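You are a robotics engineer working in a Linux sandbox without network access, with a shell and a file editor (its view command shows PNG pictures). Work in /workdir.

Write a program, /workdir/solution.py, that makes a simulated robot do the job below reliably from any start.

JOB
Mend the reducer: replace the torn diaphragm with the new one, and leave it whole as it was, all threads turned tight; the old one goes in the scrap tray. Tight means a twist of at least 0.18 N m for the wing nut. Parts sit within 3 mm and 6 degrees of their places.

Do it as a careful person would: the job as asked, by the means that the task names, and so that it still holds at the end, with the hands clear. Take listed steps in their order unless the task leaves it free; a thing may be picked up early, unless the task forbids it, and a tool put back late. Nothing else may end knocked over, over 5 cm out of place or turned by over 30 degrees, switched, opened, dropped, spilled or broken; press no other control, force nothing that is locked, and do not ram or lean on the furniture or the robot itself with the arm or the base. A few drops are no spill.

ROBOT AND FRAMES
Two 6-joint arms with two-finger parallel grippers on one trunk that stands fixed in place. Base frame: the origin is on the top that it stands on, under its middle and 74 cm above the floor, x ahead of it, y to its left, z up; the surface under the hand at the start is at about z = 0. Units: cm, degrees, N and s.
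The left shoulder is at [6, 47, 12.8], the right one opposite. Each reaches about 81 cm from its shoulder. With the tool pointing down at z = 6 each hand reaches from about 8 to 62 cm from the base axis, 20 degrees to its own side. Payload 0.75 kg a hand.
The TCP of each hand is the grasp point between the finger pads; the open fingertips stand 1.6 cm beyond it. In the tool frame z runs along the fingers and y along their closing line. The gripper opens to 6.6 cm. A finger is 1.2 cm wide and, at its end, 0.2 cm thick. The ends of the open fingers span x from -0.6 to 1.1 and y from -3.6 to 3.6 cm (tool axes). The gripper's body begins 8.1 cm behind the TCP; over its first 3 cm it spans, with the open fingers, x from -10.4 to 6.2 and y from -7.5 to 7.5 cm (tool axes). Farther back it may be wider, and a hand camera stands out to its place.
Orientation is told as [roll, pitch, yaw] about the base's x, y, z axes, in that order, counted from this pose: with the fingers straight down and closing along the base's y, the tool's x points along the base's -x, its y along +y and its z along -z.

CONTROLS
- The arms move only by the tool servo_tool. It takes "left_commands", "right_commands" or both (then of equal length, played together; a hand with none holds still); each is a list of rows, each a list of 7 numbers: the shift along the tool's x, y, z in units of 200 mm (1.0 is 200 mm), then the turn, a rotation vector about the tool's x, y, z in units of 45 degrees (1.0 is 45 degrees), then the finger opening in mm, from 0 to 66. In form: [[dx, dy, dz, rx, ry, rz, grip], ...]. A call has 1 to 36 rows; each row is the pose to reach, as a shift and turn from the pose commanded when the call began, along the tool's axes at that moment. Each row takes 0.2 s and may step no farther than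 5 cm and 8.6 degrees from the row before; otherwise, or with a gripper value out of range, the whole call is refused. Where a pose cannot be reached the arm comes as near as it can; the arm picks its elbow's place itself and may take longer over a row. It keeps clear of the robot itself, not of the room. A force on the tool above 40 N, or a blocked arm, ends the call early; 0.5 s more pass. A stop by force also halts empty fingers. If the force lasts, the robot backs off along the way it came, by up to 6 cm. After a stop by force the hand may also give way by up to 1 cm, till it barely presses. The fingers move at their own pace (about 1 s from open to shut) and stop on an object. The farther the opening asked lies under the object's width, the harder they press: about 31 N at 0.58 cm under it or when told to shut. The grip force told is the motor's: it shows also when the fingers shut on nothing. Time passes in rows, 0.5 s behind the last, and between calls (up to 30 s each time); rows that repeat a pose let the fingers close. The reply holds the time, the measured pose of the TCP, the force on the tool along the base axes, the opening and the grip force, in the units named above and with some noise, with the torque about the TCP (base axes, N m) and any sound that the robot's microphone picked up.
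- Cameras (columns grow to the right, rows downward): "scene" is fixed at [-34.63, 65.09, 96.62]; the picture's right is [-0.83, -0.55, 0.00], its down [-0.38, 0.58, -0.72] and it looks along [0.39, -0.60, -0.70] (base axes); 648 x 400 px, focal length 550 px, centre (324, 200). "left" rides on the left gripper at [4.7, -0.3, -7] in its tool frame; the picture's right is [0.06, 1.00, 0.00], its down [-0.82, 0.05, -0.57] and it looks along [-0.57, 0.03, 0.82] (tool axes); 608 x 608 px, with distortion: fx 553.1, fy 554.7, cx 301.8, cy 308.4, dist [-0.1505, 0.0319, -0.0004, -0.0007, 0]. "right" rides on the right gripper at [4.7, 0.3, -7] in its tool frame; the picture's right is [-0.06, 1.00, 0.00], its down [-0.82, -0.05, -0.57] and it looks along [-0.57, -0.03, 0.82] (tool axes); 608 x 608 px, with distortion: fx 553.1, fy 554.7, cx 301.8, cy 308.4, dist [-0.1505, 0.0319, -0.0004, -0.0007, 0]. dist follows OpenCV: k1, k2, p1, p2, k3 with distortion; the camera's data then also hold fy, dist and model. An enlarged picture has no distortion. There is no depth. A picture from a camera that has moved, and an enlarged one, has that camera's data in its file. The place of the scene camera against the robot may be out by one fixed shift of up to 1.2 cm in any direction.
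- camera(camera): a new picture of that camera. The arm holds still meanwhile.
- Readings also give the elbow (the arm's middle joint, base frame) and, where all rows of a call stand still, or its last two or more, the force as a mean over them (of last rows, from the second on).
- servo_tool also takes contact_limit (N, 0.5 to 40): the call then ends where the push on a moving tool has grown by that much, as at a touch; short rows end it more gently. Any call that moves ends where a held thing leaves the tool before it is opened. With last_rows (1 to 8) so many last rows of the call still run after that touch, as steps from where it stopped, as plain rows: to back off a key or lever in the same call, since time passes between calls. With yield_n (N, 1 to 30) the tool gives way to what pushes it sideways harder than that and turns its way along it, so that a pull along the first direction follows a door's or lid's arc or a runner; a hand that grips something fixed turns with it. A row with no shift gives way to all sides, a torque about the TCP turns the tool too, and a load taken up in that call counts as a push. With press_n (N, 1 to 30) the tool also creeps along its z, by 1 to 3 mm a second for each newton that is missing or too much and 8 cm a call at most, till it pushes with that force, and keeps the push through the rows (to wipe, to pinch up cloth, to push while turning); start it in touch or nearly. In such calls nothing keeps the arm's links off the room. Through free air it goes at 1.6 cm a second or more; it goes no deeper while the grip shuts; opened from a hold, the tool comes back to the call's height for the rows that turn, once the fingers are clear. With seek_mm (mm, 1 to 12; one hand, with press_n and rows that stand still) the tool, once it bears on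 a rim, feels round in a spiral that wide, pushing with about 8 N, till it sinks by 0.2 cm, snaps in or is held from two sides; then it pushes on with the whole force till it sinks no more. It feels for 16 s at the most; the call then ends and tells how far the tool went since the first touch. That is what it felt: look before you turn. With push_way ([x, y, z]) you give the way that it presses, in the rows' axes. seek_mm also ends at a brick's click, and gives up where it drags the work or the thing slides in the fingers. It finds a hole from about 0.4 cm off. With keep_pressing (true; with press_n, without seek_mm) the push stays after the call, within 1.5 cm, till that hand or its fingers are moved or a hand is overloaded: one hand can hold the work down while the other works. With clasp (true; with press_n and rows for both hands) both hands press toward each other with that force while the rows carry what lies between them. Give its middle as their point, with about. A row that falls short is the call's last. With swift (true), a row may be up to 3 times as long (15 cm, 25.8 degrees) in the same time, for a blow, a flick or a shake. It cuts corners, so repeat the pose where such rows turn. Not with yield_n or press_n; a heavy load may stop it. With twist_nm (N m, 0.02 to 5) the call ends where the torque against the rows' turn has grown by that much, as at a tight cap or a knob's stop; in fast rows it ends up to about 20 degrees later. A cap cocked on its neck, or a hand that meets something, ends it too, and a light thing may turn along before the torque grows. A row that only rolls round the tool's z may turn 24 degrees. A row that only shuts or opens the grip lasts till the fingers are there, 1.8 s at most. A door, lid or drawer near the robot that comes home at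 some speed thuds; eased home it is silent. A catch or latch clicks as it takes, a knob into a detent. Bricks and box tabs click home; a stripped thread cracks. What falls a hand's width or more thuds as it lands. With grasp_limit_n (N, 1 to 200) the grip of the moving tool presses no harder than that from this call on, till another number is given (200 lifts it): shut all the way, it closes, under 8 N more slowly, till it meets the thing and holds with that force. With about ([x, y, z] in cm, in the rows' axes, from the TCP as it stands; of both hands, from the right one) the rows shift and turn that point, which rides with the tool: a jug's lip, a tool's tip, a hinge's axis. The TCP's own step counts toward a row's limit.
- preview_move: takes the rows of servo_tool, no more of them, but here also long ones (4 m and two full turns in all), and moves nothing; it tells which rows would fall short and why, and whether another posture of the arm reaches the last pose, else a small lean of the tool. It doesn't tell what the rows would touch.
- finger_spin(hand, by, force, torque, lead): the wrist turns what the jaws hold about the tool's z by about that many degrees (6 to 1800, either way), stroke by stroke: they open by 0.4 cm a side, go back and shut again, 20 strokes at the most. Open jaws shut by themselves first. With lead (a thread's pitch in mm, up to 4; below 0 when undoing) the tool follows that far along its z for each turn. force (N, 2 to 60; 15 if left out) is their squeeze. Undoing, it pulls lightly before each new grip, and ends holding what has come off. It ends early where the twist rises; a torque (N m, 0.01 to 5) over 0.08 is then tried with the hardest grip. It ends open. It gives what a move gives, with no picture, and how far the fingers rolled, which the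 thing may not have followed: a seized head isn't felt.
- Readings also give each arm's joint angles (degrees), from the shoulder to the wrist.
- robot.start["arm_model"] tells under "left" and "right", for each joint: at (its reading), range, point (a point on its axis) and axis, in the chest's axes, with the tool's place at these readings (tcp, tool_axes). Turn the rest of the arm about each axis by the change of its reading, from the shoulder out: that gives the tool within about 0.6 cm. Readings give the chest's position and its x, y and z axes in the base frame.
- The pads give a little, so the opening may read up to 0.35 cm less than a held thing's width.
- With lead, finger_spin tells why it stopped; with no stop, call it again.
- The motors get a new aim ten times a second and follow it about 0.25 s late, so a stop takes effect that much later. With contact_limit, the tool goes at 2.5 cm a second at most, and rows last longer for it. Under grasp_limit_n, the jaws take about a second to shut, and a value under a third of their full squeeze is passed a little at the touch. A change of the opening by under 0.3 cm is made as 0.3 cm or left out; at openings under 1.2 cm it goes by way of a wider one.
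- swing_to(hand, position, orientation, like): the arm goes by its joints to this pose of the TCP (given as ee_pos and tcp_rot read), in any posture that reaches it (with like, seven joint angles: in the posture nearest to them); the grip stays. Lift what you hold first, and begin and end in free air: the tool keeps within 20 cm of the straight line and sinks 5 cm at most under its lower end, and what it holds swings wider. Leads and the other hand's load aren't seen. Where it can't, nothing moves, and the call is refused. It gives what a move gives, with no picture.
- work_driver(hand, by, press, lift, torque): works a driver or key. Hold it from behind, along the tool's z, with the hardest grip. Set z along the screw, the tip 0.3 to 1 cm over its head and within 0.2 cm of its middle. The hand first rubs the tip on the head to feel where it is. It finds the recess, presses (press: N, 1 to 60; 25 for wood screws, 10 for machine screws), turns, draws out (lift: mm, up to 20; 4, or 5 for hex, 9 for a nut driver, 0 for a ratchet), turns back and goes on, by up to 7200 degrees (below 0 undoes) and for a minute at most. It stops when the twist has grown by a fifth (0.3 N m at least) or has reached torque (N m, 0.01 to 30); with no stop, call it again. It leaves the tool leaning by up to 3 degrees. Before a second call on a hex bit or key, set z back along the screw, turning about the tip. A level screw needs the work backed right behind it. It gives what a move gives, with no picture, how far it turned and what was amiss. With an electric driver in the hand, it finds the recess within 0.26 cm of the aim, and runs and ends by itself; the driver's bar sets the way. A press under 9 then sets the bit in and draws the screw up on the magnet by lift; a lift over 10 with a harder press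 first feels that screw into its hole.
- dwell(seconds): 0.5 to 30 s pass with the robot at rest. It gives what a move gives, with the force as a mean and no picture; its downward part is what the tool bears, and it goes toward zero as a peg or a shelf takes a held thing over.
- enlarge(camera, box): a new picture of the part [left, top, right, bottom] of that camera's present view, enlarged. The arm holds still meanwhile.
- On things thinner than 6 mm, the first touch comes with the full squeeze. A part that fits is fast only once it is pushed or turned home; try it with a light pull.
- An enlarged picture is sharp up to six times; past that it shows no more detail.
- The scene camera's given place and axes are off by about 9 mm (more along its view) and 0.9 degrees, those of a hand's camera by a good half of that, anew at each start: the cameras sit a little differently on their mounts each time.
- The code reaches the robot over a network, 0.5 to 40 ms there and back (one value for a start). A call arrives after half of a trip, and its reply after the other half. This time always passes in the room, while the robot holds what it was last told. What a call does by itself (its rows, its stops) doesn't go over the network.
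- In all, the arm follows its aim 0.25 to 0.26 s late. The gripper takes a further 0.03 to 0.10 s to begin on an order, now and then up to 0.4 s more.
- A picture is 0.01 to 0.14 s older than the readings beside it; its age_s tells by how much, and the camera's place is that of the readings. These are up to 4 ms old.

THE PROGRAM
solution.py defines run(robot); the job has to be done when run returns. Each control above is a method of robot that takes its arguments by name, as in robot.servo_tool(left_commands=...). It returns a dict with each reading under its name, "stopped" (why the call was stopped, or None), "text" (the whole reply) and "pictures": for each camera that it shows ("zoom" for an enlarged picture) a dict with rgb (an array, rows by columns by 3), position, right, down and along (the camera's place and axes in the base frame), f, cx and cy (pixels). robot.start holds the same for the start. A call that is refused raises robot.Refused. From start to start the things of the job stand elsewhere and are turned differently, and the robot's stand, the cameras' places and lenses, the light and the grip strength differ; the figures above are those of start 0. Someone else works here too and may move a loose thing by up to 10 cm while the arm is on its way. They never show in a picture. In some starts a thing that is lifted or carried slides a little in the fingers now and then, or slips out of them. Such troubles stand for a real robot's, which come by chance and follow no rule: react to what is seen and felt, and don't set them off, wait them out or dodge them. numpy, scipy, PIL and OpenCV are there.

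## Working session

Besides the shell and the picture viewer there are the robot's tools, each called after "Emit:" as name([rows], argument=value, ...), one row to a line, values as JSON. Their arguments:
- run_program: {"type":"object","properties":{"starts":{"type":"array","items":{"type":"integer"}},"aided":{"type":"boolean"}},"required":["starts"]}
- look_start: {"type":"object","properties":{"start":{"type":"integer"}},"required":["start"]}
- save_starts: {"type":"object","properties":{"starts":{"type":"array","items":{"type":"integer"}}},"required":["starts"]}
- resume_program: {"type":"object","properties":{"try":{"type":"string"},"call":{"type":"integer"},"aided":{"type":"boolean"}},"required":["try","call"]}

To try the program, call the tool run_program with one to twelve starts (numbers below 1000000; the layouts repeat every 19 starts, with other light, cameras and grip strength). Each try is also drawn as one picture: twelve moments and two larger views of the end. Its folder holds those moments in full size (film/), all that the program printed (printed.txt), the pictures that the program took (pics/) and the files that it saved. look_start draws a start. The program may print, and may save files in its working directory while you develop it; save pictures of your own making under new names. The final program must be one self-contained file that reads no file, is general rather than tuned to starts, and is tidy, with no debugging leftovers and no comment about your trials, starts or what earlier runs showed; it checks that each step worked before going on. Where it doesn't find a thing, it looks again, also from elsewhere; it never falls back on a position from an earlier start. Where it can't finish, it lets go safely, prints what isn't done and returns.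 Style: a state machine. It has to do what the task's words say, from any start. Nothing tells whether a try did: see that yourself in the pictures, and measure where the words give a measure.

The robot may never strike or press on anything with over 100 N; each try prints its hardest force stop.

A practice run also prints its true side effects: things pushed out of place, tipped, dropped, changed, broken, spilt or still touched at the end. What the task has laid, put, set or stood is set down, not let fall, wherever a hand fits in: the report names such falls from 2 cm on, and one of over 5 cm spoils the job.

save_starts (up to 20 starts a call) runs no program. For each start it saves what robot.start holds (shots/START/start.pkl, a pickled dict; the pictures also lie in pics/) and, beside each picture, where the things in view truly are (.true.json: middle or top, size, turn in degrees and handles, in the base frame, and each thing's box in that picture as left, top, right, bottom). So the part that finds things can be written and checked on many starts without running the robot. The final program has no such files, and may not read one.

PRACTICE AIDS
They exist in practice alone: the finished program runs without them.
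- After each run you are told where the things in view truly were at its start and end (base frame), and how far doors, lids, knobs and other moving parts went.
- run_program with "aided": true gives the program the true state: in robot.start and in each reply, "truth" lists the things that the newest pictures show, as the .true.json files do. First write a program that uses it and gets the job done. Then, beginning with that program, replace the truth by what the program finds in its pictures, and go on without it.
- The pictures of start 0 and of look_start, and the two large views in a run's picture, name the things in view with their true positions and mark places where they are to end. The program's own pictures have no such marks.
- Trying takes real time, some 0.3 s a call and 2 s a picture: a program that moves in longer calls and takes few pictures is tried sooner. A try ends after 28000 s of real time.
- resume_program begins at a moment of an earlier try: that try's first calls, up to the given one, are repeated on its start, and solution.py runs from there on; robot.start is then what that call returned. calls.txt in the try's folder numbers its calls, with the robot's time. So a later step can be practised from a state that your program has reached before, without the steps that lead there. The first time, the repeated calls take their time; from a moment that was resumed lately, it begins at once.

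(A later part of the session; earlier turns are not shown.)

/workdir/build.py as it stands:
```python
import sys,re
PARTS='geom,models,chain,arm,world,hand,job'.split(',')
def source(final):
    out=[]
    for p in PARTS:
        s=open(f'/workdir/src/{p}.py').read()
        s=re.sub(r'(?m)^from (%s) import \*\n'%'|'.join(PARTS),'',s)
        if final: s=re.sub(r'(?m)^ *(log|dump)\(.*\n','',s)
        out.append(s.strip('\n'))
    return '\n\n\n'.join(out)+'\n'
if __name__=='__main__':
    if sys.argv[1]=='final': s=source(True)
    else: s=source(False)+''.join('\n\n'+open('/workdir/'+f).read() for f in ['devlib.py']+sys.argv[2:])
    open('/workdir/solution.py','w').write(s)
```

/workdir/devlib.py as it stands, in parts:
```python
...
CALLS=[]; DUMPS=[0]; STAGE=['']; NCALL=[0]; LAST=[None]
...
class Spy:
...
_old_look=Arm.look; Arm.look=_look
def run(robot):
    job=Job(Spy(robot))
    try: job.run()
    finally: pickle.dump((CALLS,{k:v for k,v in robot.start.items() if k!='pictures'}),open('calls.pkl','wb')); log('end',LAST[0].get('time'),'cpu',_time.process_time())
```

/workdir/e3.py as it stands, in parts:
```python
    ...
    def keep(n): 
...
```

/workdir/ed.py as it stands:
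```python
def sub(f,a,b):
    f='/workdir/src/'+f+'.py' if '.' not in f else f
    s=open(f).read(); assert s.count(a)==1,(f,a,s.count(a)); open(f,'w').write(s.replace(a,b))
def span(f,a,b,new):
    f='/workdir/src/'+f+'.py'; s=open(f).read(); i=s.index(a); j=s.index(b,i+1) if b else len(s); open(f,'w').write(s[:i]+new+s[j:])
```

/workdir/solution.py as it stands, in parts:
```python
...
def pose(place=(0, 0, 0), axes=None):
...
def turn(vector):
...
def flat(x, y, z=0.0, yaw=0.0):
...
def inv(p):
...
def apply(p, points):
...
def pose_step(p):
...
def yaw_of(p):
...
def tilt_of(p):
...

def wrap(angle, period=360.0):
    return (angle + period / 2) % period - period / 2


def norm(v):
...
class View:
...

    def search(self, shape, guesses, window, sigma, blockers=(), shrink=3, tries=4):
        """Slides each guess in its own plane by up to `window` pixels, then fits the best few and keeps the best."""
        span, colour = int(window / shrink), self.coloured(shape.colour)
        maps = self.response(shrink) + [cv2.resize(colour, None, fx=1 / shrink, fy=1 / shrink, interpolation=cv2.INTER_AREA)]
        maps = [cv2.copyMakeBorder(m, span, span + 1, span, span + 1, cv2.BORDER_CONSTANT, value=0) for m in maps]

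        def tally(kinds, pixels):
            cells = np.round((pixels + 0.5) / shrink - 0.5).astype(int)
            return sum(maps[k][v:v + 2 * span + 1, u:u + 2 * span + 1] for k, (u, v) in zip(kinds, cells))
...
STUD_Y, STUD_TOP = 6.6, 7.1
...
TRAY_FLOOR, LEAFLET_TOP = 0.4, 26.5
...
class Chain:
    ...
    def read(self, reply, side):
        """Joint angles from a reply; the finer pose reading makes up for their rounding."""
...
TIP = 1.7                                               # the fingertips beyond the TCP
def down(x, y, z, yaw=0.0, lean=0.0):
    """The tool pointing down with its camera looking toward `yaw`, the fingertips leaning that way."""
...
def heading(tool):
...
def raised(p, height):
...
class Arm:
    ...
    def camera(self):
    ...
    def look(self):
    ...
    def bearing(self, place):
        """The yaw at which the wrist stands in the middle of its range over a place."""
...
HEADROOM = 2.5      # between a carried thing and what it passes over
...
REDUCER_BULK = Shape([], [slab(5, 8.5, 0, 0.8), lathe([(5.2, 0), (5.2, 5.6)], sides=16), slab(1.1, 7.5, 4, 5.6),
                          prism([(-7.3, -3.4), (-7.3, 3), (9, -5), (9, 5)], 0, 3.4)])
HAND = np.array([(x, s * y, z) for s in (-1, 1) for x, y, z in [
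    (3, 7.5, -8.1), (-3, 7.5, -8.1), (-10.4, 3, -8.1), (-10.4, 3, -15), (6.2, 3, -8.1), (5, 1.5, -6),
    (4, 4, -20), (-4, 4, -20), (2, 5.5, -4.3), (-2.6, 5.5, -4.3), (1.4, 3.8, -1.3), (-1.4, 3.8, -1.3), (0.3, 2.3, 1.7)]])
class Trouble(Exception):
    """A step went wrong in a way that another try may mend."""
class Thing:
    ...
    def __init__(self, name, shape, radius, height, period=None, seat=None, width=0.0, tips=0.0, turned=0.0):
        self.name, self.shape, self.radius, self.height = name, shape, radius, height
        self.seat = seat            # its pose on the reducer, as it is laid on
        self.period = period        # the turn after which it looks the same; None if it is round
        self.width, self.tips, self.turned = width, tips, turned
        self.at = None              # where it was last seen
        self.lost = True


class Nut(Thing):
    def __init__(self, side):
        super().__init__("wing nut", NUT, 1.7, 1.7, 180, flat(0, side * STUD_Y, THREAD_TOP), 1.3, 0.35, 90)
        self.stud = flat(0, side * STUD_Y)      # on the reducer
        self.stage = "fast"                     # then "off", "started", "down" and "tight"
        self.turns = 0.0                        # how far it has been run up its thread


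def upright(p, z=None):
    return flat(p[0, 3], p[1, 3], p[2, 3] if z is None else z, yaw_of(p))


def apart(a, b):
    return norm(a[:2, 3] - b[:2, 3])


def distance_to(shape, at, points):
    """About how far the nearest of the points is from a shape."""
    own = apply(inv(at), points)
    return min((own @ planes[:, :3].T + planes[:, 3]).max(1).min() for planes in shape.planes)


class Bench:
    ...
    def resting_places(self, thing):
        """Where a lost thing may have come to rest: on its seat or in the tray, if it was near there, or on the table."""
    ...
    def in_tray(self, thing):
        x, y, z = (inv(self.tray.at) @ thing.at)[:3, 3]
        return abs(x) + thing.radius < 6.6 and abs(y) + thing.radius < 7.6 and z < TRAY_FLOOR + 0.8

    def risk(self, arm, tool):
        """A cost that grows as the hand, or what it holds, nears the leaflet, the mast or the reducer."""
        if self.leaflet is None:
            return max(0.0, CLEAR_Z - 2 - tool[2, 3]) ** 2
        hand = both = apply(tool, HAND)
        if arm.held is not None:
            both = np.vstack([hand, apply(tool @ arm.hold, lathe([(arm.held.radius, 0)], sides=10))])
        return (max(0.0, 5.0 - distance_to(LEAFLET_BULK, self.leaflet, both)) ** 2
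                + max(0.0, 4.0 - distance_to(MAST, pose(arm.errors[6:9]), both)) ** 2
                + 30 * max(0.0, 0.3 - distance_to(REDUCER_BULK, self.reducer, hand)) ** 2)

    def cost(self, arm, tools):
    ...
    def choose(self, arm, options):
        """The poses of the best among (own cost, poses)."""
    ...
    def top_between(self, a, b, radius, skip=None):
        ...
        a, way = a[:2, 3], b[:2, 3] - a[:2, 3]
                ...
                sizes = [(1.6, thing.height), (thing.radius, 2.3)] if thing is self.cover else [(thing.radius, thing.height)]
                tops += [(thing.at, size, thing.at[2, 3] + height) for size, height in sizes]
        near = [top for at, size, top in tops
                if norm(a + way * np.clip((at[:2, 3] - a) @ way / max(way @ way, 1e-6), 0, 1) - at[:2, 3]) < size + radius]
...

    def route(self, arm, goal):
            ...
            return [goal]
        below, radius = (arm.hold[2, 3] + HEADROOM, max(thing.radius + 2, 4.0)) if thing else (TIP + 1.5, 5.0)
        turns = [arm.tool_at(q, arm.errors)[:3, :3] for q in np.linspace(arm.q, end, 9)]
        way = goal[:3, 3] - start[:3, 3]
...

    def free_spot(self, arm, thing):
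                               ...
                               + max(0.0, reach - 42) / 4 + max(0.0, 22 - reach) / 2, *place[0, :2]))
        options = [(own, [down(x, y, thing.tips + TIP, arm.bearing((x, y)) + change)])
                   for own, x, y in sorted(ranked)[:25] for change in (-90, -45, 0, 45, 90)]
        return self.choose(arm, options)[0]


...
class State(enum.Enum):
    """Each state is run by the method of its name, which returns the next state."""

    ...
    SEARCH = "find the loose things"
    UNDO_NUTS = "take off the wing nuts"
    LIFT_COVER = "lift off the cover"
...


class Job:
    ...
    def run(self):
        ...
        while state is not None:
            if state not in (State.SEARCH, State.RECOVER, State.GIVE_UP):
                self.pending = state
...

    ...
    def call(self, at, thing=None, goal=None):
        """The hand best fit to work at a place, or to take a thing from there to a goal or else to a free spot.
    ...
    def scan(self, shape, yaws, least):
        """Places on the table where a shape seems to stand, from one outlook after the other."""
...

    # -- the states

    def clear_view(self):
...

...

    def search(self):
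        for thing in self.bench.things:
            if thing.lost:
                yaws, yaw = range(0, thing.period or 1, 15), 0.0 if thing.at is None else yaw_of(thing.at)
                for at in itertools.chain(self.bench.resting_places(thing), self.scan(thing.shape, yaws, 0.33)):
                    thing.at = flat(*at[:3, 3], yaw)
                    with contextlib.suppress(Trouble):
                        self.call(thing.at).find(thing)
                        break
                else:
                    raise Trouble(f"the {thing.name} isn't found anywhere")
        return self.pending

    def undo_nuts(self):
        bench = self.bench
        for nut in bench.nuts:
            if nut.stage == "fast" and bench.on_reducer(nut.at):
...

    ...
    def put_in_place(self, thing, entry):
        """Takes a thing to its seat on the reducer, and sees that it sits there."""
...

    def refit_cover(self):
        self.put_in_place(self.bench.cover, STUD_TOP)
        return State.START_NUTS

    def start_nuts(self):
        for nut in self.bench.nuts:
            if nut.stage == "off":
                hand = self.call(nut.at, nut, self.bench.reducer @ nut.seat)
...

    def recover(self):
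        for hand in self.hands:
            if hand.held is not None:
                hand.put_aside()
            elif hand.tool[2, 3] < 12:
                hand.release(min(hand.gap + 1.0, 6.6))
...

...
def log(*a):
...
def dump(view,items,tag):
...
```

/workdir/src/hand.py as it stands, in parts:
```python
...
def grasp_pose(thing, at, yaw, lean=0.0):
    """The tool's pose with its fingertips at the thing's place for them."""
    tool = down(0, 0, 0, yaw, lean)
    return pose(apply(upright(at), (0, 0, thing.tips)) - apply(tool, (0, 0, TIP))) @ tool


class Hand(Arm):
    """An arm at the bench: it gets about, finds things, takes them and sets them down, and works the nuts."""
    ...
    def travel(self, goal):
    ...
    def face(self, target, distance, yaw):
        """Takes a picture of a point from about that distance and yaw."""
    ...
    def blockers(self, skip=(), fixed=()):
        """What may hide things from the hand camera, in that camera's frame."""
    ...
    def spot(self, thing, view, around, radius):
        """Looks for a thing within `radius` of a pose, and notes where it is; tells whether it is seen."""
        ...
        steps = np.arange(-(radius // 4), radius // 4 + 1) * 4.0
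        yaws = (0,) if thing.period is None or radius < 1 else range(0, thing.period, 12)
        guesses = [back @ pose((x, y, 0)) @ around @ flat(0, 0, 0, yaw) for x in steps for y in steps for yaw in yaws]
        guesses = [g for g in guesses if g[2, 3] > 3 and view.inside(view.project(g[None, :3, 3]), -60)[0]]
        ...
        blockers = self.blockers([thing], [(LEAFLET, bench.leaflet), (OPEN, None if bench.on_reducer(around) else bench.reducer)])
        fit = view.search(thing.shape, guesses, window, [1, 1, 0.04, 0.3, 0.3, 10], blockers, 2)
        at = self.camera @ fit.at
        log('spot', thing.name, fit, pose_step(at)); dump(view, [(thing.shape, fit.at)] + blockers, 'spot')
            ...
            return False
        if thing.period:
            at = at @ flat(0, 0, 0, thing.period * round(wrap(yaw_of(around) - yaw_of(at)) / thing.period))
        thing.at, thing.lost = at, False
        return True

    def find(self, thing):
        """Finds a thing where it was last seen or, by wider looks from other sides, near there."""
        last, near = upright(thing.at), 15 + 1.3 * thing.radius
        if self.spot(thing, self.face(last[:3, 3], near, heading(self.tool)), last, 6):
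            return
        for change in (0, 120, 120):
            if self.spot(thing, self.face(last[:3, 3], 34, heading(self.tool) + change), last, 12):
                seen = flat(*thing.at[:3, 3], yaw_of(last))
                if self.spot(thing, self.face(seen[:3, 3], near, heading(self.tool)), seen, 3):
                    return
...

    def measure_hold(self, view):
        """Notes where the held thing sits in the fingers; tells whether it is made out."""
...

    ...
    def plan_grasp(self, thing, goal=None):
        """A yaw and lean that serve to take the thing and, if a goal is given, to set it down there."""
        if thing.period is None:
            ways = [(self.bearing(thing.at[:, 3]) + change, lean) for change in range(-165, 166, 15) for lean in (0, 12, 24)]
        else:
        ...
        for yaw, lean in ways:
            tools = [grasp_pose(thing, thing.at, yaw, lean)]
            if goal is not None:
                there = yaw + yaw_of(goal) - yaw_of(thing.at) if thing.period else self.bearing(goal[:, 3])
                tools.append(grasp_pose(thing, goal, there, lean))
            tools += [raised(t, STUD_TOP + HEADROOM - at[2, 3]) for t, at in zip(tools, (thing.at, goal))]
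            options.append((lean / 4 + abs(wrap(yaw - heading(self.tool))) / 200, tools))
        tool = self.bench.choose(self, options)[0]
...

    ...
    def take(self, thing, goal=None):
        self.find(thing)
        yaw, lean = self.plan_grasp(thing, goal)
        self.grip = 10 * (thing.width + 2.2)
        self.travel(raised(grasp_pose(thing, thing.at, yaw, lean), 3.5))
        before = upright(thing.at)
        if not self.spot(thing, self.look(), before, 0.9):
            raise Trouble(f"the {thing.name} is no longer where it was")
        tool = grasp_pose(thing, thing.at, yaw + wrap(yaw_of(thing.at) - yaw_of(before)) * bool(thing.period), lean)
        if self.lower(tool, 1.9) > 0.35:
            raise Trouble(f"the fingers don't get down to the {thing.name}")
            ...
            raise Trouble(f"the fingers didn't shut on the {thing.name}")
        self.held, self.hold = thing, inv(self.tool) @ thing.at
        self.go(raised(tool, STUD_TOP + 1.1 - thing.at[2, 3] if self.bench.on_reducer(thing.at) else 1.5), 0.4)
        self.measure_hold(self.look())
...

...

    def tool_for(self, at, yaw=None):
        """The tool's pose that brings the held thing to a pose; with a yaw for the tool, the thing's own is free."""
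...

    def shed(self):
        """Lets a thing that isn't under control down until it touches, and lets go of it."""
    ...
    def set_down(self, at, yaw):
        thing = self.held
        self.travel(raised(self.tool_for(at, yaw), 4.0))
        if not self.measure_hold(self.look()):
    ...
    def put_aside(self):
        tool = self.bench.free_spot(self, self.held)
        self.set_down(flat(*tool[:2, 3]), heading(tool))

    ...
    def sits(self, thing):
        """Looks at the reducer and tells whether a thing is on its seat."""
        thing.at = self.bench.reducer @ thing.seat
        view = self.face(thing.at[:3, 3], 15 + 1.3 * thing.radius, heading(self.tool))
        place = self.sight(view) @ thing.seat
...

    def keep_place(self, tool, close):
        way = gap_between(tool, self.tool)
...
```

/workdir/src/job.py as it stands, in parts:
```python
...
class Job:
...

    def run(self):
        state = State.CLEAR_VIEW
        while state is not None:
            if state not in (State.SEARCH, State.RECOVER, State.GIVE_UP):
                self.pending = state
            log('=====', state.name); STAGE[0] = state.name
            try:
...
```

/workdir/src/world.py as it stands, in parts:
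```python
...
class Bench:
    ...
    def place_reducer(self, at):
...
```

View /workdir/tmp/m.png

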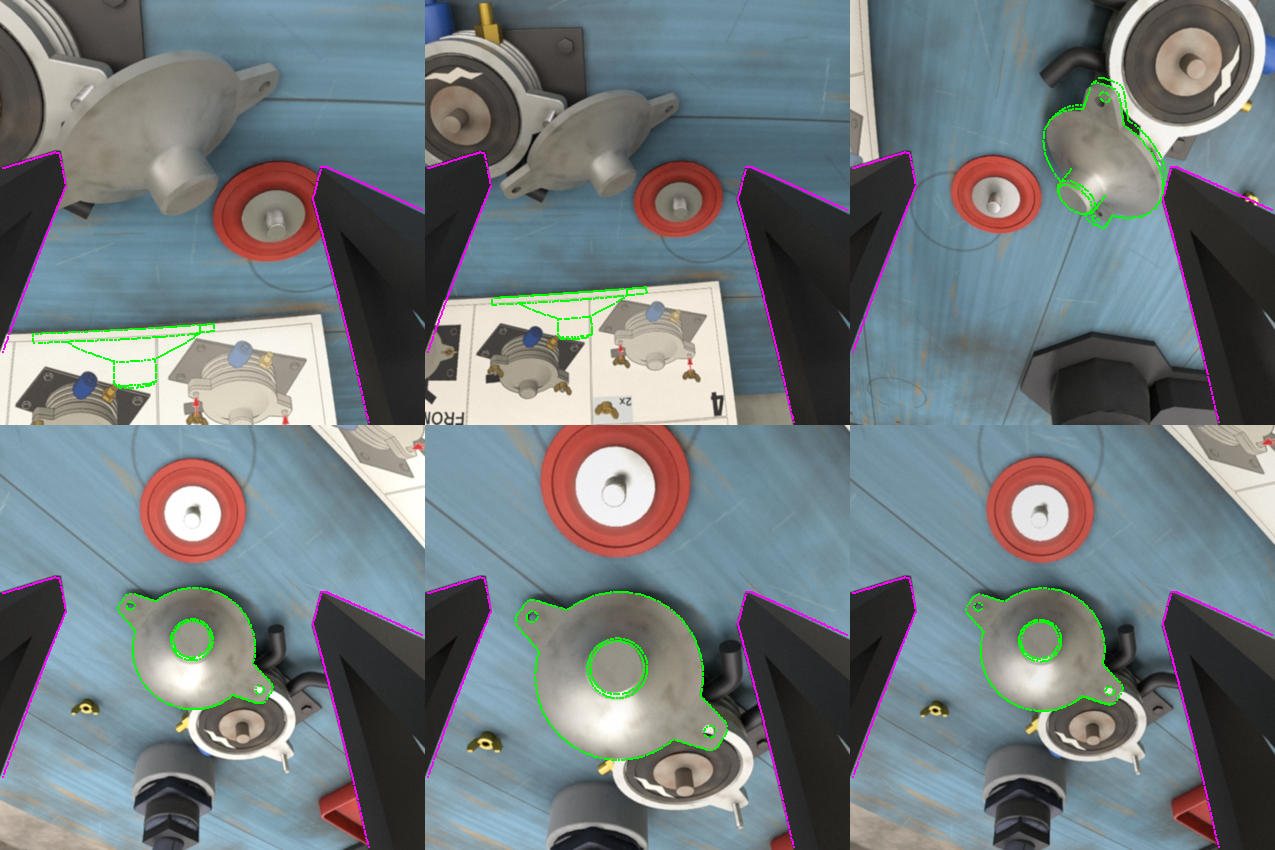

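```bash
cd /workdir && python3 - <<'E'
from ed import *
sub('geom','''def wrap(angle''','''def tilt_way(p):
    return np.degrees(np.arctan2(p[1, 2], p[0, 2]))


def wrap(angle''')
sub('world','''        self.lost = True


class Nut''','''        self.lost = True
        self.askew = False          # it has fallen, and leans or lies on something

    def lowest(self, at):
        return apply(at, self.shape.corners)[:, 2].min()

    def fallen_poses(self, x, y):
        """Poses in which it may lean on something, or lie on top of it."""
        rests = [(0, tilt) for tilt in (15, 30, 45, 60, 75)] + [(z, tilt) for z in (2.5, 4.8, 7) for tilt in (0, 15)]
        for floor, tilt in rests + [(3, 30), (3, 45)]:
            for way in range(0, 360, {0: 360, 15: 60}.get(tilt, 30)):
                for yaw in range(0, self.period or 1, 20):
                    at = flat(x, y, 0, way) @ pose(axes=turn((0, tilt, 0))) @ flat(0, 0, 0, yaw)
                    yield raised(at, floor - self.lowest(at))


class Nut''')
sub('world','''        """A cost that grows as the hand, or what it holds, nears the leaflet, the mast or the reducer."""''',
'''        """A cost that grows as the hand, or what it holds, nears the leaflet, the mast, the reducer or the table."""''')
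sub('world','''                + 30 * max(0.0, 0.3 - distance_to(REDUCER_BULK, self.reducer, hand)) ** 2)''',
'''                + 30 * max(0.0, 0.3 - distance_to(REDUCER_BULK, self.reducer, hand)) ** 2
                + 3 * max(0.0, 3.2 - hand[HAND[:, 2] < -5, 2].min()) ** 2)''')
sub('world','''                tops += [(thing.at, size, thing.at[2, 3] + height) for size, height in sizes]
''','''                tops += [(thing.at, size, 2 * thing.at[2, 3] - thing.lowest(thing.at) + height) for size, height in sizes]
''')
sub('world','''        below, radius = (arm.hold[2, 3] + HEADROOM, max(thing.radius + 2, 4.0)) if thing else (TIP + 1.5, 5.0)
''','''        below, radius = TIP + 1.5, 5.0
        if thing is not None:
            below = HEADROOM + max(p[2, 3] - thing.lowest(p @ arm.hold) for p in (start, goal))
            radius = max(thing.radius + 2, 4.0)
''')
sub('world','''        options = [(own, [down(x, y, thing.tips + TIP, arm.bearing((x, y)) + change)])
                   for own, x, y in sorted(ranked)[:25] for change in (-90, -45, 0, 45, 90)]
        return self.choose(arm, options)[0]''','''        hold = arm.hold if thing is arm.held else inv(down(0, 0, thing.tips + TIP))
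        options = [(own, [tool_for(hold, flat(x, y), arm.bearing((x, y)) + change)])
                   for own, x, y in sorted(ranked)[:25] for change in (-90, -45, 0, 45, 90)]
        return self.choose(arm, options)[0]''')
sub('world','''def distance_to(''','''def tool_for(hold, at, yaw=None):
    """The tool's pose that brings a held thing to a pose; with a yaw for the tool, the thing's own is free."""
    tool = at @ inv(hold)
    return tool if yaw is None else at @ flat(0, 0, 0, yaw - heading(tool)) @ inv(hold)


def distance_to(''')
span('hand','    def tool_for(self','    def shed(','')
s=open('src/hand.py').read().replace('self.tool_for(','tool_for(self.hold, '); open('src/hand.py','w').write(s)
sub('hand','self.set_down(flat(*tool[:2, 3]), heading(tool))','self.set_down(upright(tool @ self.hold, 0.0), heading(tool))')
sub('hand','''    return pose(apply(upright(at), (0, 0, thing.tips)) - apply(tool, (0, 0, TIP))) @ tool
''','''    return pose(apply(at, (0, 0, thing.tips)) - apply(tool, (0, 0, TIP))) @ tool


def facing(at):
    """The cosine of the angle between a thing's axis and the way from it to the camera."""
    return -at[:3, 2] @ at[:3, 3] / norm(at[:3, 3])
''')
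sub('hand','''        yaws = (0,) if thing.period is None or radius < 1 else range(0, thing.period, 12)
''','''        yaws = (0,) if thing.period is None or thing.askew or radius < 1 else range(0, thing.period, 12)
''')
sub('hand','''        fit = view.search(thing.shape, guesses, window, [1, 1, 0.04, 0.3, 0.3, 10], blockers, 2)
''','''        sigma = [1, 1, 1, 4, 4, 10] if thing.askew else [1, 1, 0.04, 0.3, 0.3, 10]
        fit = view.search(thing.shape, guesses, window, sigma, blockers, 2)
''')
sub('hand','''        last, near = upright(thing.at), 15 + 1.3 * thing.radius
        if self.spot(thing, self.face(last[:3, 3], near, heading(self.tool)), last, 6):
            return
''','''        last, thing.askew = upright(thing.at), False
        if self.spot(thing, self.face(last[:3, 3], thing.distance, heading(self.tool)), last, 6):
            return
''')
sub('hand','self.face(seen[:3, 3], near, heading(self.tool))','self.face(seen[:3, 3], thing.distance, heading(self.tool))')
sub('hand','self.face(thing.at[:3, 3], 15 + 1.3 * thing.radius, heading(self.tool))','self.face(thing.at[:3, 3], thing.distance, heading(self.tool))')
sub('world','''        self.at = None              # where it was last seen
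''','''        self.distance = 15 + 1.3 * radius       # for a close look
        self.at = None              # where it was last seen
''')
sub('hand','''    def measure_hold(self''','''    def find_askew(self, thing):
        """Looks from all sides for a thing that has fallen on something; a second look must bear the find out."""
        x, y = thing.at[:2, 3]
        thing.askew = True
        for yaw in self.bearing((x, y)) + np.array([0, 80, -80, 150]):
            view, back = self.face(np.array([x, y, 3.0]), 32, yaw), inv(self.camera)
            guesses = [g for g in (back @ at for at in thing.fallen_poses(x, y)) if facing(g) > 0.45]
            fit = view.search(thing.shape, guesses, 150, [2, 2, 2, 12, 12, 12], self.blockers([thing]), 5, 40, back[:3, 2])
            at = self.camera @ fit.at
            log('askew', thing.name, fit, pose_step(at), tilt_of(at)); dump(view, [(thing.shape, fit.at)], 'askew')
            if fit.merit > 0.33 and facing(fit.at) > 0.4 and tilt_of(at) < 88 and thing.lowest(at) > -1.5:
                if self.spot(thing, self.face(at[:3, 3], thing.distance, tilt_way(at) + 180), at, 2):
                    return
        raise Trouble(f"the {thing.name} isn't found")

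    def measure_hold(self''')
sub('hand','''        if thing.period is None:
            ways = [(self.bearing''','''        if thing.askew:
            ways = [(tilt_way(thing.at) + change, lean) for change in range(0, 360, 15) for lean in range(-36, 49, 12)]
        elif thing.period is None:
            ways = [(self.bearing''')
sub('hand','''            tools = [grasp_pose(thing, thing.at, yaw, lean)]
            if goal''','''            tools = [grasp_pose(thing, thing.at, yaw, lean)]
            _, across, along = thing.at[:3, 2] @ tools[0][:3, :3]
            swing = np.degrees(np.arccos(min(-along, 1.0)))
            if abs(across) > 0.13 or swing > 42:
                continue
            if goal''')
sub('hand','''            tools += [raised(t, STUD_TOP + HEADROOM - at[2, 3]) for t, at in zip(tools, (thing.at, goal))]
            options.append((lean / 4 + ''','''            tools += [raised(t, STUD_TOP + HEADROOM - thing.lowest(at)) for t, at in zip(tools, (thing.at, goal))]
            options.append((swing / 4 + ''')
sub('hand','''        self.find(thing)
        yaw, lean = self.plan_grasp(thing, goal)
        self.grip = 10 * (thing.width + 2.2)
        self.travel(raised(grasp_pose(thing, thing.at, yaw, lean), 3.5))
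        before = upright(thing.at)
        if not self.spot(thing, self.look(), before, 0.9):
            raise Trouble(f"the {thing.name} is no longer where it was")
        tool = grasp_pose(thing, thing.at, yaw + wrap(yaw_of(thing.at) - yaw_of(before)) * bool(thing.period), lean)
''','''        if not thing.askew:
            self.find(thing)
        yaw, lean = self.plan_grasp(thing, goal)
        self.grip = 10 * (thing.width + 2.2)
        self.travel(raised(grasp_pose(thing, thing.at, yaw, lean), 3.5))
        before = thing.at if thing.askew else upright(thing.at)
        if not self.spot(thing, self.look(), before, 0.9):
            raise Trouble(f"the {thing.name} is no longer where it was")
        tool = grasp_pose(thing, thing.at, yaw + wrap(yaw_of(thing.at) - yaw_of(before)) * bool(thing.period), lean)
''')
sub('hand','''        self.held, self.hold = thing, inv(self.tool) @ thing.at
''','''        self.held, self.hold, thing.askew = thing, inv(self.tool) @ thing.at, False
''')
# job
sub('job','''    UNDO_NUTS = "take''','''    RIGHT_FALLEN = "set a fallen thing down flat"
    UNDO_NUTS = "take''')
sub('job','(State.SEARCH, State.RECOVER, State.GIVE_UP)','(State.SEARCH, State.RIGHT_FALLEN, State.RECOVER, State.GIVE_UP)')
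span('job','    def search(self','    def undo_nuts','''    def search(self):
        for thing in self.bench.things:
            if thing.lost and not self.locate(thing):
                raise Trouble(f"the {thing.name} isn't found anywhere")
            if thing.askew:
                return State.RIGHT_FALLEN
        return self.pending

    def right_fallen(self):
        thing = next(thing for thing in self.bench.things if thing.askew)
        hand = self.call(thing.at, thing)
        hand.take(thing)
        hand.put_aside()
        return State.SEARCH

''')
sub('job','''    # -- the states
''','''    def locate(self, thing):
        """Looks for a lost thing: standing near its last place, askew there, and then all over the table."""
        last = thing.at
        near = [(at, Hand.find) for at in self.bench.resting_places(thing)]
        if near and thing.width and thing not in self.bench.nuts:
            near.append((last, Hand.find_askew))
        afar = ((at, Hand.find) for at in self.scan(thing.shape, range(0, thing.period or 1, 15), 0.33))
        for at, find in itertools.chain(near, afar):
            thing.at = flat(*at[:3, 3], yaw_of(at if last is None else last))
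            with contextlib.suppress(Trouble):
                find(self.call(thing.at), thing)
                return True
        thing.at, thing.askew = last, False
        return False

    # -- the states
''')
sub('job','''    def recover(self):
        for hand in self.hands:
''','''    def recover(self):
        for thing in self.bench.things:
            thing.lost |= thing.askew
        for hand in self.hands:
''')
sub('job','''    def refit_cover(self):
        self.put_in_place(self.bench.cover, STUD_TOP)
''','''    def refit_cover(self):
        bench = self.bench
        if self.troubles[State.REFIT_COVER] and bench.opened and not self.call(bench.reducer).sits(bench.fresh):
            self.pending = State.SEAT_NEW
            raise Trouble("the new diaphragm has been pushed off its seat")
        self.put_in_place(bench.cover, STUD_TOP)
''')
sub('world','''        x, y, z = (inv(self.tray.at) @ thing.at)[:3, 3]
        return abs(x) + thing.radius < 6.6 and abs(y) + thing.radius < 7.6 and z < TRAY_FLOOR + 0.8
''','''        corners = apply(inv(self.tray.at) @ thing.at, thing.shape.corners)
        return (abs(corners[:, :2]) < (6.6, 7.6)).all() and corners[:, 2].min() < TRAY_FLOOR + 0.6
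''')
sub('job','''            if thing.askew:
                return State.RIGHT_FALLEN
''','''            thing.askew &= not (thing is self.bench.torn and self.bench.in_tray(thing))
            if thing.askew:
                return State.RIGHT_FALLEN
''')
E
python3 build.py dev && python3 -m pyflakes solution.py 2>&1 | head
```

```text
python3.13: No module named pyflakes
```

```bash
cd /workdir && python3 - <<'E'
from ed import *
sub('job','''        for thing in self.bench.things:
            if thing.lost and not self.locate(thing):
                raise Trouble(f"the {thing.name} isn't found anywhere")
            thing.askew &= not (thing is self.bench.torn and self.bench.in_tray(thing))
            if thing.askew:
                return State.RIGHT_FALLEN
        return self.pending
''','''        bench = self.bench
        for thing in bench.things:
            if thing.lost and not self.locate(thing):
                raise Trouble(f"the {thing.name} isn't found anywhere")
            if thing.askew and thing is bench.torn and bench.in_tray(thing):
                thing.askew = False
            if thing.askew:
                return State.RIGHT_FALLEN
        return self.pending
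''')
sub('world','''    def lowest(self, at):''','''    def turned_like(self, at, other):
        """Of the poses that look like `at`, the one whose yaw is nearest to the other's."""
        return at @ flat(0, 0, 0, self.period * round(wrap(yaw_of(other) - yaw_of(at)) / self.period)) if self.period else at

    def lowest(self, at):''')
sub('hand','''        if thing.period:
            at = at @ flat(0, 0, 0, thing.period * round(wrap(yaw_of(around) - yaw_of(at)) / thing.period))
        thing.at, thing.lost = at, False
''','''        thing.at, thing.lost = thing.turned_like(at, around), False
''')
sub('hand','''            at = self.camera @ fit.at
            log('askew\'''','''            at = thing.turned_like(self.camera @ fit.at, thing.at)
            log('askew\'''')
# dev: keep the job's state at every change of state, for resuming
sub('job',"log('=====', state.name); STAGE[0] = state.name","log('=====', state.name); STAGE[0] = state.name; keep(self, state)")
s=open('devlib.py').read()
if 'def keep' not in s:
    s=s.replace('def run(robot):','''def keep(job,state):
    b=job.bench
    d=dict(call=NCALL[0],state=state.name,pending=job.pending.name,reducer=b.reducer,leaflet=b.leaflet,taken=b.taken,
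           things=[{k:v for k,v in vars(t).items() if k in('at','lost','askew','stage','turns')} for t in b.things],
           hands=[dict(errors=h.errors,grip=h.grip,hold=h.hold,low=h.low,torque=h.torque,sightings=h.sightings,held=b.things.index(h.held) if h.held else None,ff=h.finger_fit and vars(h.finger_fit)) for h in job.hands])
    pickle.dump(d,open('states.pkl','ab'))
def run(robot):''')
    open('devlib.py','w').write(s)
sub('job','''    def run(self):
        state = State.CLEAR_VIEW
''','''    def run(self):
        state = self.pending
''')
E
cat > e7.py <<'E'
def run(robot):
    old=pickle.load(open('/workdir/runs/037_start220/calls.pkl','rb'))[1]
    spy=Spy(robot); spy.start={**old,**robot.start}
    job=Job(spy); b=job.bench
    M=[]; f=open('/workdir/runs/037_start220/meta.pkl','rb')
    try:
        while True: M.append(pickle.load(f))
    except EOFError: pass
    for h in job.hands:
        m=[m for m in M if m['side']==h.side and m['call']<=280][-1]; h.errors=m['errors']
        h.sightings=[None]*0
    Hand.calibrate=lambda self: None
    b.place_reducer(flat(14.43,4.49,0,-0.5)); b.leaflet=flat(46.6,6.3,0,6)
    for t,(x,y,yaw) in zip([*b.nuts,b.fresh,b.tray],[(1.5,15,47),(23.9,-12.2,-50),(24.7,21,0),(14.4,-26.5,0)]):
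        t.at,t.lost=flat(x,y,0,yaw),False
    for n in b.nuts: n.stage='off'
    b.cover.at,b.cover.lost=flat(20.5,16,0,5),True
    job.hands[0].grip=0.0
    Job.clear_view=lambda self: (setattr(self,'pending',State.LIFT_COVER),State.RECOVER)[1]
    try: job.run()
    finally: pickle.dump((CALLS,{k:v for k,v in spy.start.items() if k!='pictures'}),open('calls.pkl','wb')); log('end',LAST[0].get('time'))
E
python3 build.py dev e7.py; sed -n 265,269p runs/037_start220/calls.txt; grep -n "scan\|spot" runs/037_start220/log.txt | head -8 | cut -c1-150
```

```text
265 548.5 s camera
266 549.9 s servo_tool
267 552.4 s servo_tool
268 553.7 s servo_tool
269 553.7 s camera
3:[0 c7] scan 0.69/184/c0.7 0.64 [14.42  4.47  0.01  0.01  0.   -0.56]
4:[1 c8] scan 0.94/277/c0.7 0.8694671 [46.39  5.71  0.65  0.17  0.64  5.94]
22:[16 c47] scan 0.92/61/c1.0 0.74 [24.9  21.11 -0.    0.   -0.    0.05]
23:[17 c49] spot new diaphragm 0.80/418/c1.0 [24.58 21.02 -0.04  0.05  0.02  0.33]
24:[18 c51] scan 0.56/191/c0.8 0.52 [ 14.36 -26.58  -0.     0.     0.    -0.28]
25:[19 c53] spot scrap tray 0.87/597/c1.0 [ 14.25 -26.44   0.02  -0.35   0.08  -0.5 ]
69:[28 c252] spot cover 0.71/429/c0.9 [14.42  4.49  5.01 -0.08 -0.02 -0.54]
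70:[29 c254] spot cover 0.58/545/c0.7 [14.44  4.48  5.   -0.01 -0.03 -0.57]
```

Emit:
resume_program(try="037_start220", call=267)

```text
start 220: the program ran to its end; ended at 1302 s after 460 calls; force stops 0; side effects: none; picture: runs/038_start220/film.png
truly, at the start (base frame, cm): new diaphragm middle [24.8, 20.5, 1.1], turned 86.0 degrees; reducer cover middle [14.5, 4.0, 7.1], turned -90.0 degrees; wing nut middle [14.5, 10.6, 6.5], turned -90.0 degrees; wing nut middle [14.5, -2.6, 6.5], turned -90.0 degrees; scrap top [14.5, -27.0, 0.4], turned -90.0 degrees; leaflet middle [46.7, 5.8, 13.3], turned -84.0 degrees; scrap tray middle [14.5, -27.0, 1.4], turned -90.0 degrees
truly, at the end (base frame, cm): reducer cover middle [14.4, 4.1, 7.1], turned -90.0 degrees; wing nut middle [14.5, 10.6, 6.5], turned -64.0 degrees; wing nut middle [14.5, -2.6, 6.5], turned -83.0 degrees; torn diaphragm middle [14.5, -26.7, 1.5], turned -137.0 degrees; scrap top [14.5, -27.0, 0.4], turned -90.0 degrees; white spirit bottle middle [52.0, 63.0, 12.2], turned -100.0 degrees; scrap tray middle [14.5, -27.0, 1.4], turned -90.0 degrees
Trouble in the step 'put the cover back': the cover slipped out of the fingers
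Trouble in the step 'put the wing nuts on their studs': the wing nut is no longer where it was
The reducer is mended.
```

```bash
cd /workdir && grep -vE "stroke|tighten| sight " runs/038_start220/log.txt | cut -c1-170 | head -90
```

```text
[0 c0] ===== CLEAR_VIEW
[0 c0] ===== RECOVER
[0 c0] ===== SEARCH
[0 c2] spot cover 0.10/377/c0.2 [ 18.87  14.96   0.     0.01  -0.01 148.46]
[1 c4] spot cover 0.55/48/c0.5 [14.51  4.38 -0.    0.    0.   89.68]
[2 c6] spot cover 0.16/25/c0.5 [13.59  5.5  -0.   -0.   -0.   40.02]
[3 c9] spot cover 0.47/23/c0.5 [ 10.51   1.24  -0.     0.02  -0.   175.58]
[4 c11] askew cover 0.64/339/c0.4 [ 17.16  13.61   3.55 -28.7   34.92  10.71] 45.13
[5 c13] spot cover 0.69/435/c0.7 [ 17.14  13.55   3.6  -28.77  34.87  10.55]
[6 c13] ===== RIGHT_FALLEN
[6 c16] spot cover 0.65/466/c0.9 [ 17.01  13.5    3.62 -28.76  34.8   10.81]
[7 c27] hold cover 0.70/446/c0.7 [ -0.14  -0.04  -4.48   3.22   2.08 146.07] 3.14
[8 c31] hold cover 0.69/447/c0.9 [ -0.14  -0.04  -4.49   3.24   2.08 146.19] 3.14
[9 c37] set down cover -0.19 [-5.1  1.6 13.5]
[9 c40] ===== SEARCH
[9 c40] ===== LIFT_COVER
[9 c40] ===== SCRAP_TORN
[9 c44] spot scrap tray 0.87/603/c1.0 [ 14.26 -26.42   0.03  -0.28   0.04  -0.49]
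[10 c46] spot torn diaphragm 0.67/413/c1.0 [14.37  4.51  4.58 -0.05 -0.06 -0.45]
[11 c48] spot torn diaphragm 0.68/435/c1.0 [14.38  4.49  4.6  -0.07 -0.02 -1.  ]
[12 c58] hold torn diaphragm 0.76/472/c1.0 [  -0.1     0.02   -2.55    0.09    0.21 -111.96] 1.15
[13 c62] hold torn diaphragm 0.78/480/c1.0 [  -0.1     0.02   -2.54    0.11   -0.02 -110.95] 1.15
[14 c67] set down torn diaphragm 0.00 [-1.8 -2.5 18.1]
[14 c72] spot scrap tray 0.83/607/c0.8 [ 14.23 -26.48   0.03  -0.38  -0.25  -0.67]
[15 c74] spot torn diaphragm 0.80/399/c1.0 [ 14.17 -26.26   0.35  -0.12  -0.02 -42.72]
[16 c74] ===== SEAT_NEW
[16 c78] spot new diaphragm 0.82/419/c1.0 [24.62 21.   -0.03  0.01  0.05 -0.43]
[17 c80] spot new diaphragm 0.86/502/c1.0 [24.65 20.96 -0.04 -0.02  0.07 -1.06]
[18 c91] hold new diaphragm 0.81/609/c1.0 [ 0.04  0.01 -2.59  0.05 -0.23 95.82] 1.16
[19 c95] hold new diaphragm 0.79/606/c1.0 [ 0.04  0.01 -2.61  0.14 -0.47 95.  ] 1.16
[21 c103] above [ 0.01  0.08  0.51 -0.19 -0.53 17.62] [-0.5  3.3  1.6]
[21 c106] entry -0.07 [ 0.04 -0.09  0.08 -0.57 -0.31 17.44] [ 0.9 -3.   3.4]
[21 c108] hold new diaphragm 0.76/612/c1.0 [ 0.03  0.01 -2.61  0.46  0.36 94.56] 1.16
[22 c108] seen [ 0.05 -0.08  0.02  0.01  0.07 17.  ]
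[23 c113] spot new diaphragm 0.75/417/c1.0 [14.51  4.38  4.61 -0.    0.15  0.03]
[24 c113] sits True [ 0.07 -0.09  0.01 -0.14  0.05  0.52]
[24 c113] ===== REFIT_COVER
[24 c115] spot cover 0.59/436/c0.9 [ 31.59  41.01  -0.08   0.2   -0.01 132.84]
[25 c117] spot cover 0.66/532/c0.8 [ 31.63  40.99  -0.16   0.29   0.22 132.74]
[26 c128] hold cover 0.71/545/c0.8 [   0.01   -0.04   -4.35   -0.14   -1.46 -179.91] 3.14
[27 c129] STOPPED stopped in row 5 (left hand): the held thing left the tool; the commanded pose is now the measured one
[27 c129] TROUBLE the cover slipped out of the fingers
[27 c129] ===== RECOVER
[27 c132] ===== SEARCH
[27 c134] spot cover 0.54/450/c0.8 [ 31.8   41.07  -0.07   0.12  -0.08 132.81]
[28 c134] ===== REFIT_COVER
[29 c136] spot new diaphragm 0.76/418/c1.0 [14.51  4.38  4.6   0.02  0.22 -1.98]
[30 c136] sits True [ 0.08 -0.09  0.   -0.08 -0.04 -1.43]
[30 c138] spot cover 0.63/439/c0.9 [ 31.79  41.    -0.14   0.22   0.1  132.81]
[31 c140] spot cover 0.67/539/c0.8 [ 31.88  41.    -0.17   0.24   0.24 132.67]
[32 c150] hold cover 0.70/545/c0.9 [ -0.05  -0.01  -4.42   0.48   0.65 179.66] 3.15
[33 c154] hold cover 0.68/541/c0.7 [  -0.04   -0.     -4.67   -0.32   -0.33 -178.21] 3.14
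[35 c162] above [ 0.06 -0.03  2.19  0.07 -0.28 -0.15] [0.7 0.3 1.9]
[35 c163] entry -0.03 [-0.03  0.13  1.72  0.43 -0.08  0.24] [ 0.8 -1.1  2.2]
[35 c165] hold cover 0.64/543/c0.7 [  -0.02    0.02   -4.66    0.24    0.33 -178.17] 3.14
[36 c165] seen [-0.06  0.1  -0.01 -0.17  0.    0.01]
[37 c170] spot cover 0.69/444/c1.0 [14.34  4.51  5.   -0.15  0.12 -0.53]
[38 c170] sits True [-0.09  0.06  0.   -0.05  0.04  0.06]
[38 c170] ===== START_NUTS
[38 c173] spot wing nut 0.83/125/c0.8 [   1.52   15.02    0.     -0.01    0.   -133.99]
[39 c176] spot wing nut 0.77/161/c0.6 [ 1.6  14.99  0.01 -0.04 -0.01 46.22]
[40 c188] hold wing nut 0.77/210/c0.8 [-0.02  0.01 -1.88 -0.85 -0.68 90.32] 1.27
[41 c192] hold wing nut 0.74/209/c0.8 [-0.04  0.   -1.86 -0.64 -0.38 90.33] 1.27
[43 c201] above [ -0.02   0.08   0.94   0.36  -0.28 104.96] [-1.1  2.6  1.7]
[43 c203] entry 0.05 [ -0.02  -0.     0.57   0.08   0.03 105.1 ] [ 0.2 -1.1  3.6]
[43 c205] hold wing nut 0.72/188/c0.8 [-0.05  0.01 -1.86 -0.6  -0.23 90.42] 1.27
[44 c205] seen [ -0.06  -0.02   0.06   0.14   0.21 105.2 ]
[44 c208] ===== RUN_NUTS
[45 c210] nut 0.76/179/c0.7 [ -0.06  -0.01   6.27   0.22  -0.05 105.18]
[46 c268] STOPPED stopped in row 18 (left hand): the torque grew by the amount asked; the commanded pose is now the measured one
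[47 c272] nut 0.80/147/c0.8 [ 0.01 -0.    5.65 -0.3  -0.13 31.55]
[48 c272] turns 0.08 5.62
[48 c272] ===== START_NUTS
[48 c277] spot wing nut 0.80/124/c0.9 [ 23.83 -12.22   0.01  -0.    -0.01 -50.41]
[49 c279] spot wing nut 0.02/151/c0.0 [ 23.25 -11.54   0.01  -0.     0.   -50.36]
[50 c279] TROUBLE the wing nut is no longer where it was
[50 c279] ===== RECOVER
[50 c282] ===== SEARCH
[50 c282] ===== START_NUTS
[50 c284] spot wing nut 0.75/14/c0.0 [ 28.56 -16.54   0.01  -0.    -0.   -53.1 ]
[51 c286] spot wing nut 0.80/60/c0.8 [ 29.41 -20.17   0.01  -0.    -0.01 -53.69]
[52 c288] spot wing nut 0.82/103/c0.8 [ 29.51 -20.14   0.01   0.01  -0.01 -53.55]
[53 c291] spot wing nut 0.81/153/c0.6 [ 29.51 -20.14   0.01   0.    -0.01 -53.59]
[54 c302] hold wing nut 0.77/192/c0.7 [ -0.03   0.01  -1.84   0.61  -0.08 -90.27] 1.27
[55 c306] hold wing nut 0.77/194/c0.7 [ -0.06   0.02  -1.76   1.42  -0.73 -90.12] 1.27
[57 c315] above [-0.12  0.09  0.98  0.21  0.13 49.6 ] [-0.9 -0.4  2.5]
[57 c316] entry 0.40 [-0.08  0.06  0.92  0.19  0.02 49.62] [-0.4  2.5 11.7]
[57 c319] hold wing nut 0.77/195/c0.7 [ -0.06   0.02  -1.76   1.56  -0.81 -90.16] 1.27
[59 c328] above [-0.03 -0.05  0.94  0.23  0.4  49.51] [-0.2 -2.9  1.2]
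[59 c329] entry -0.02 [-0.02  0.01  0.5   0.49  0.23 49.67] [-0.3 -0.7  3.1]
```

```bash
cd /workdir && python3 build.py dev
```

```text
(no output)
```

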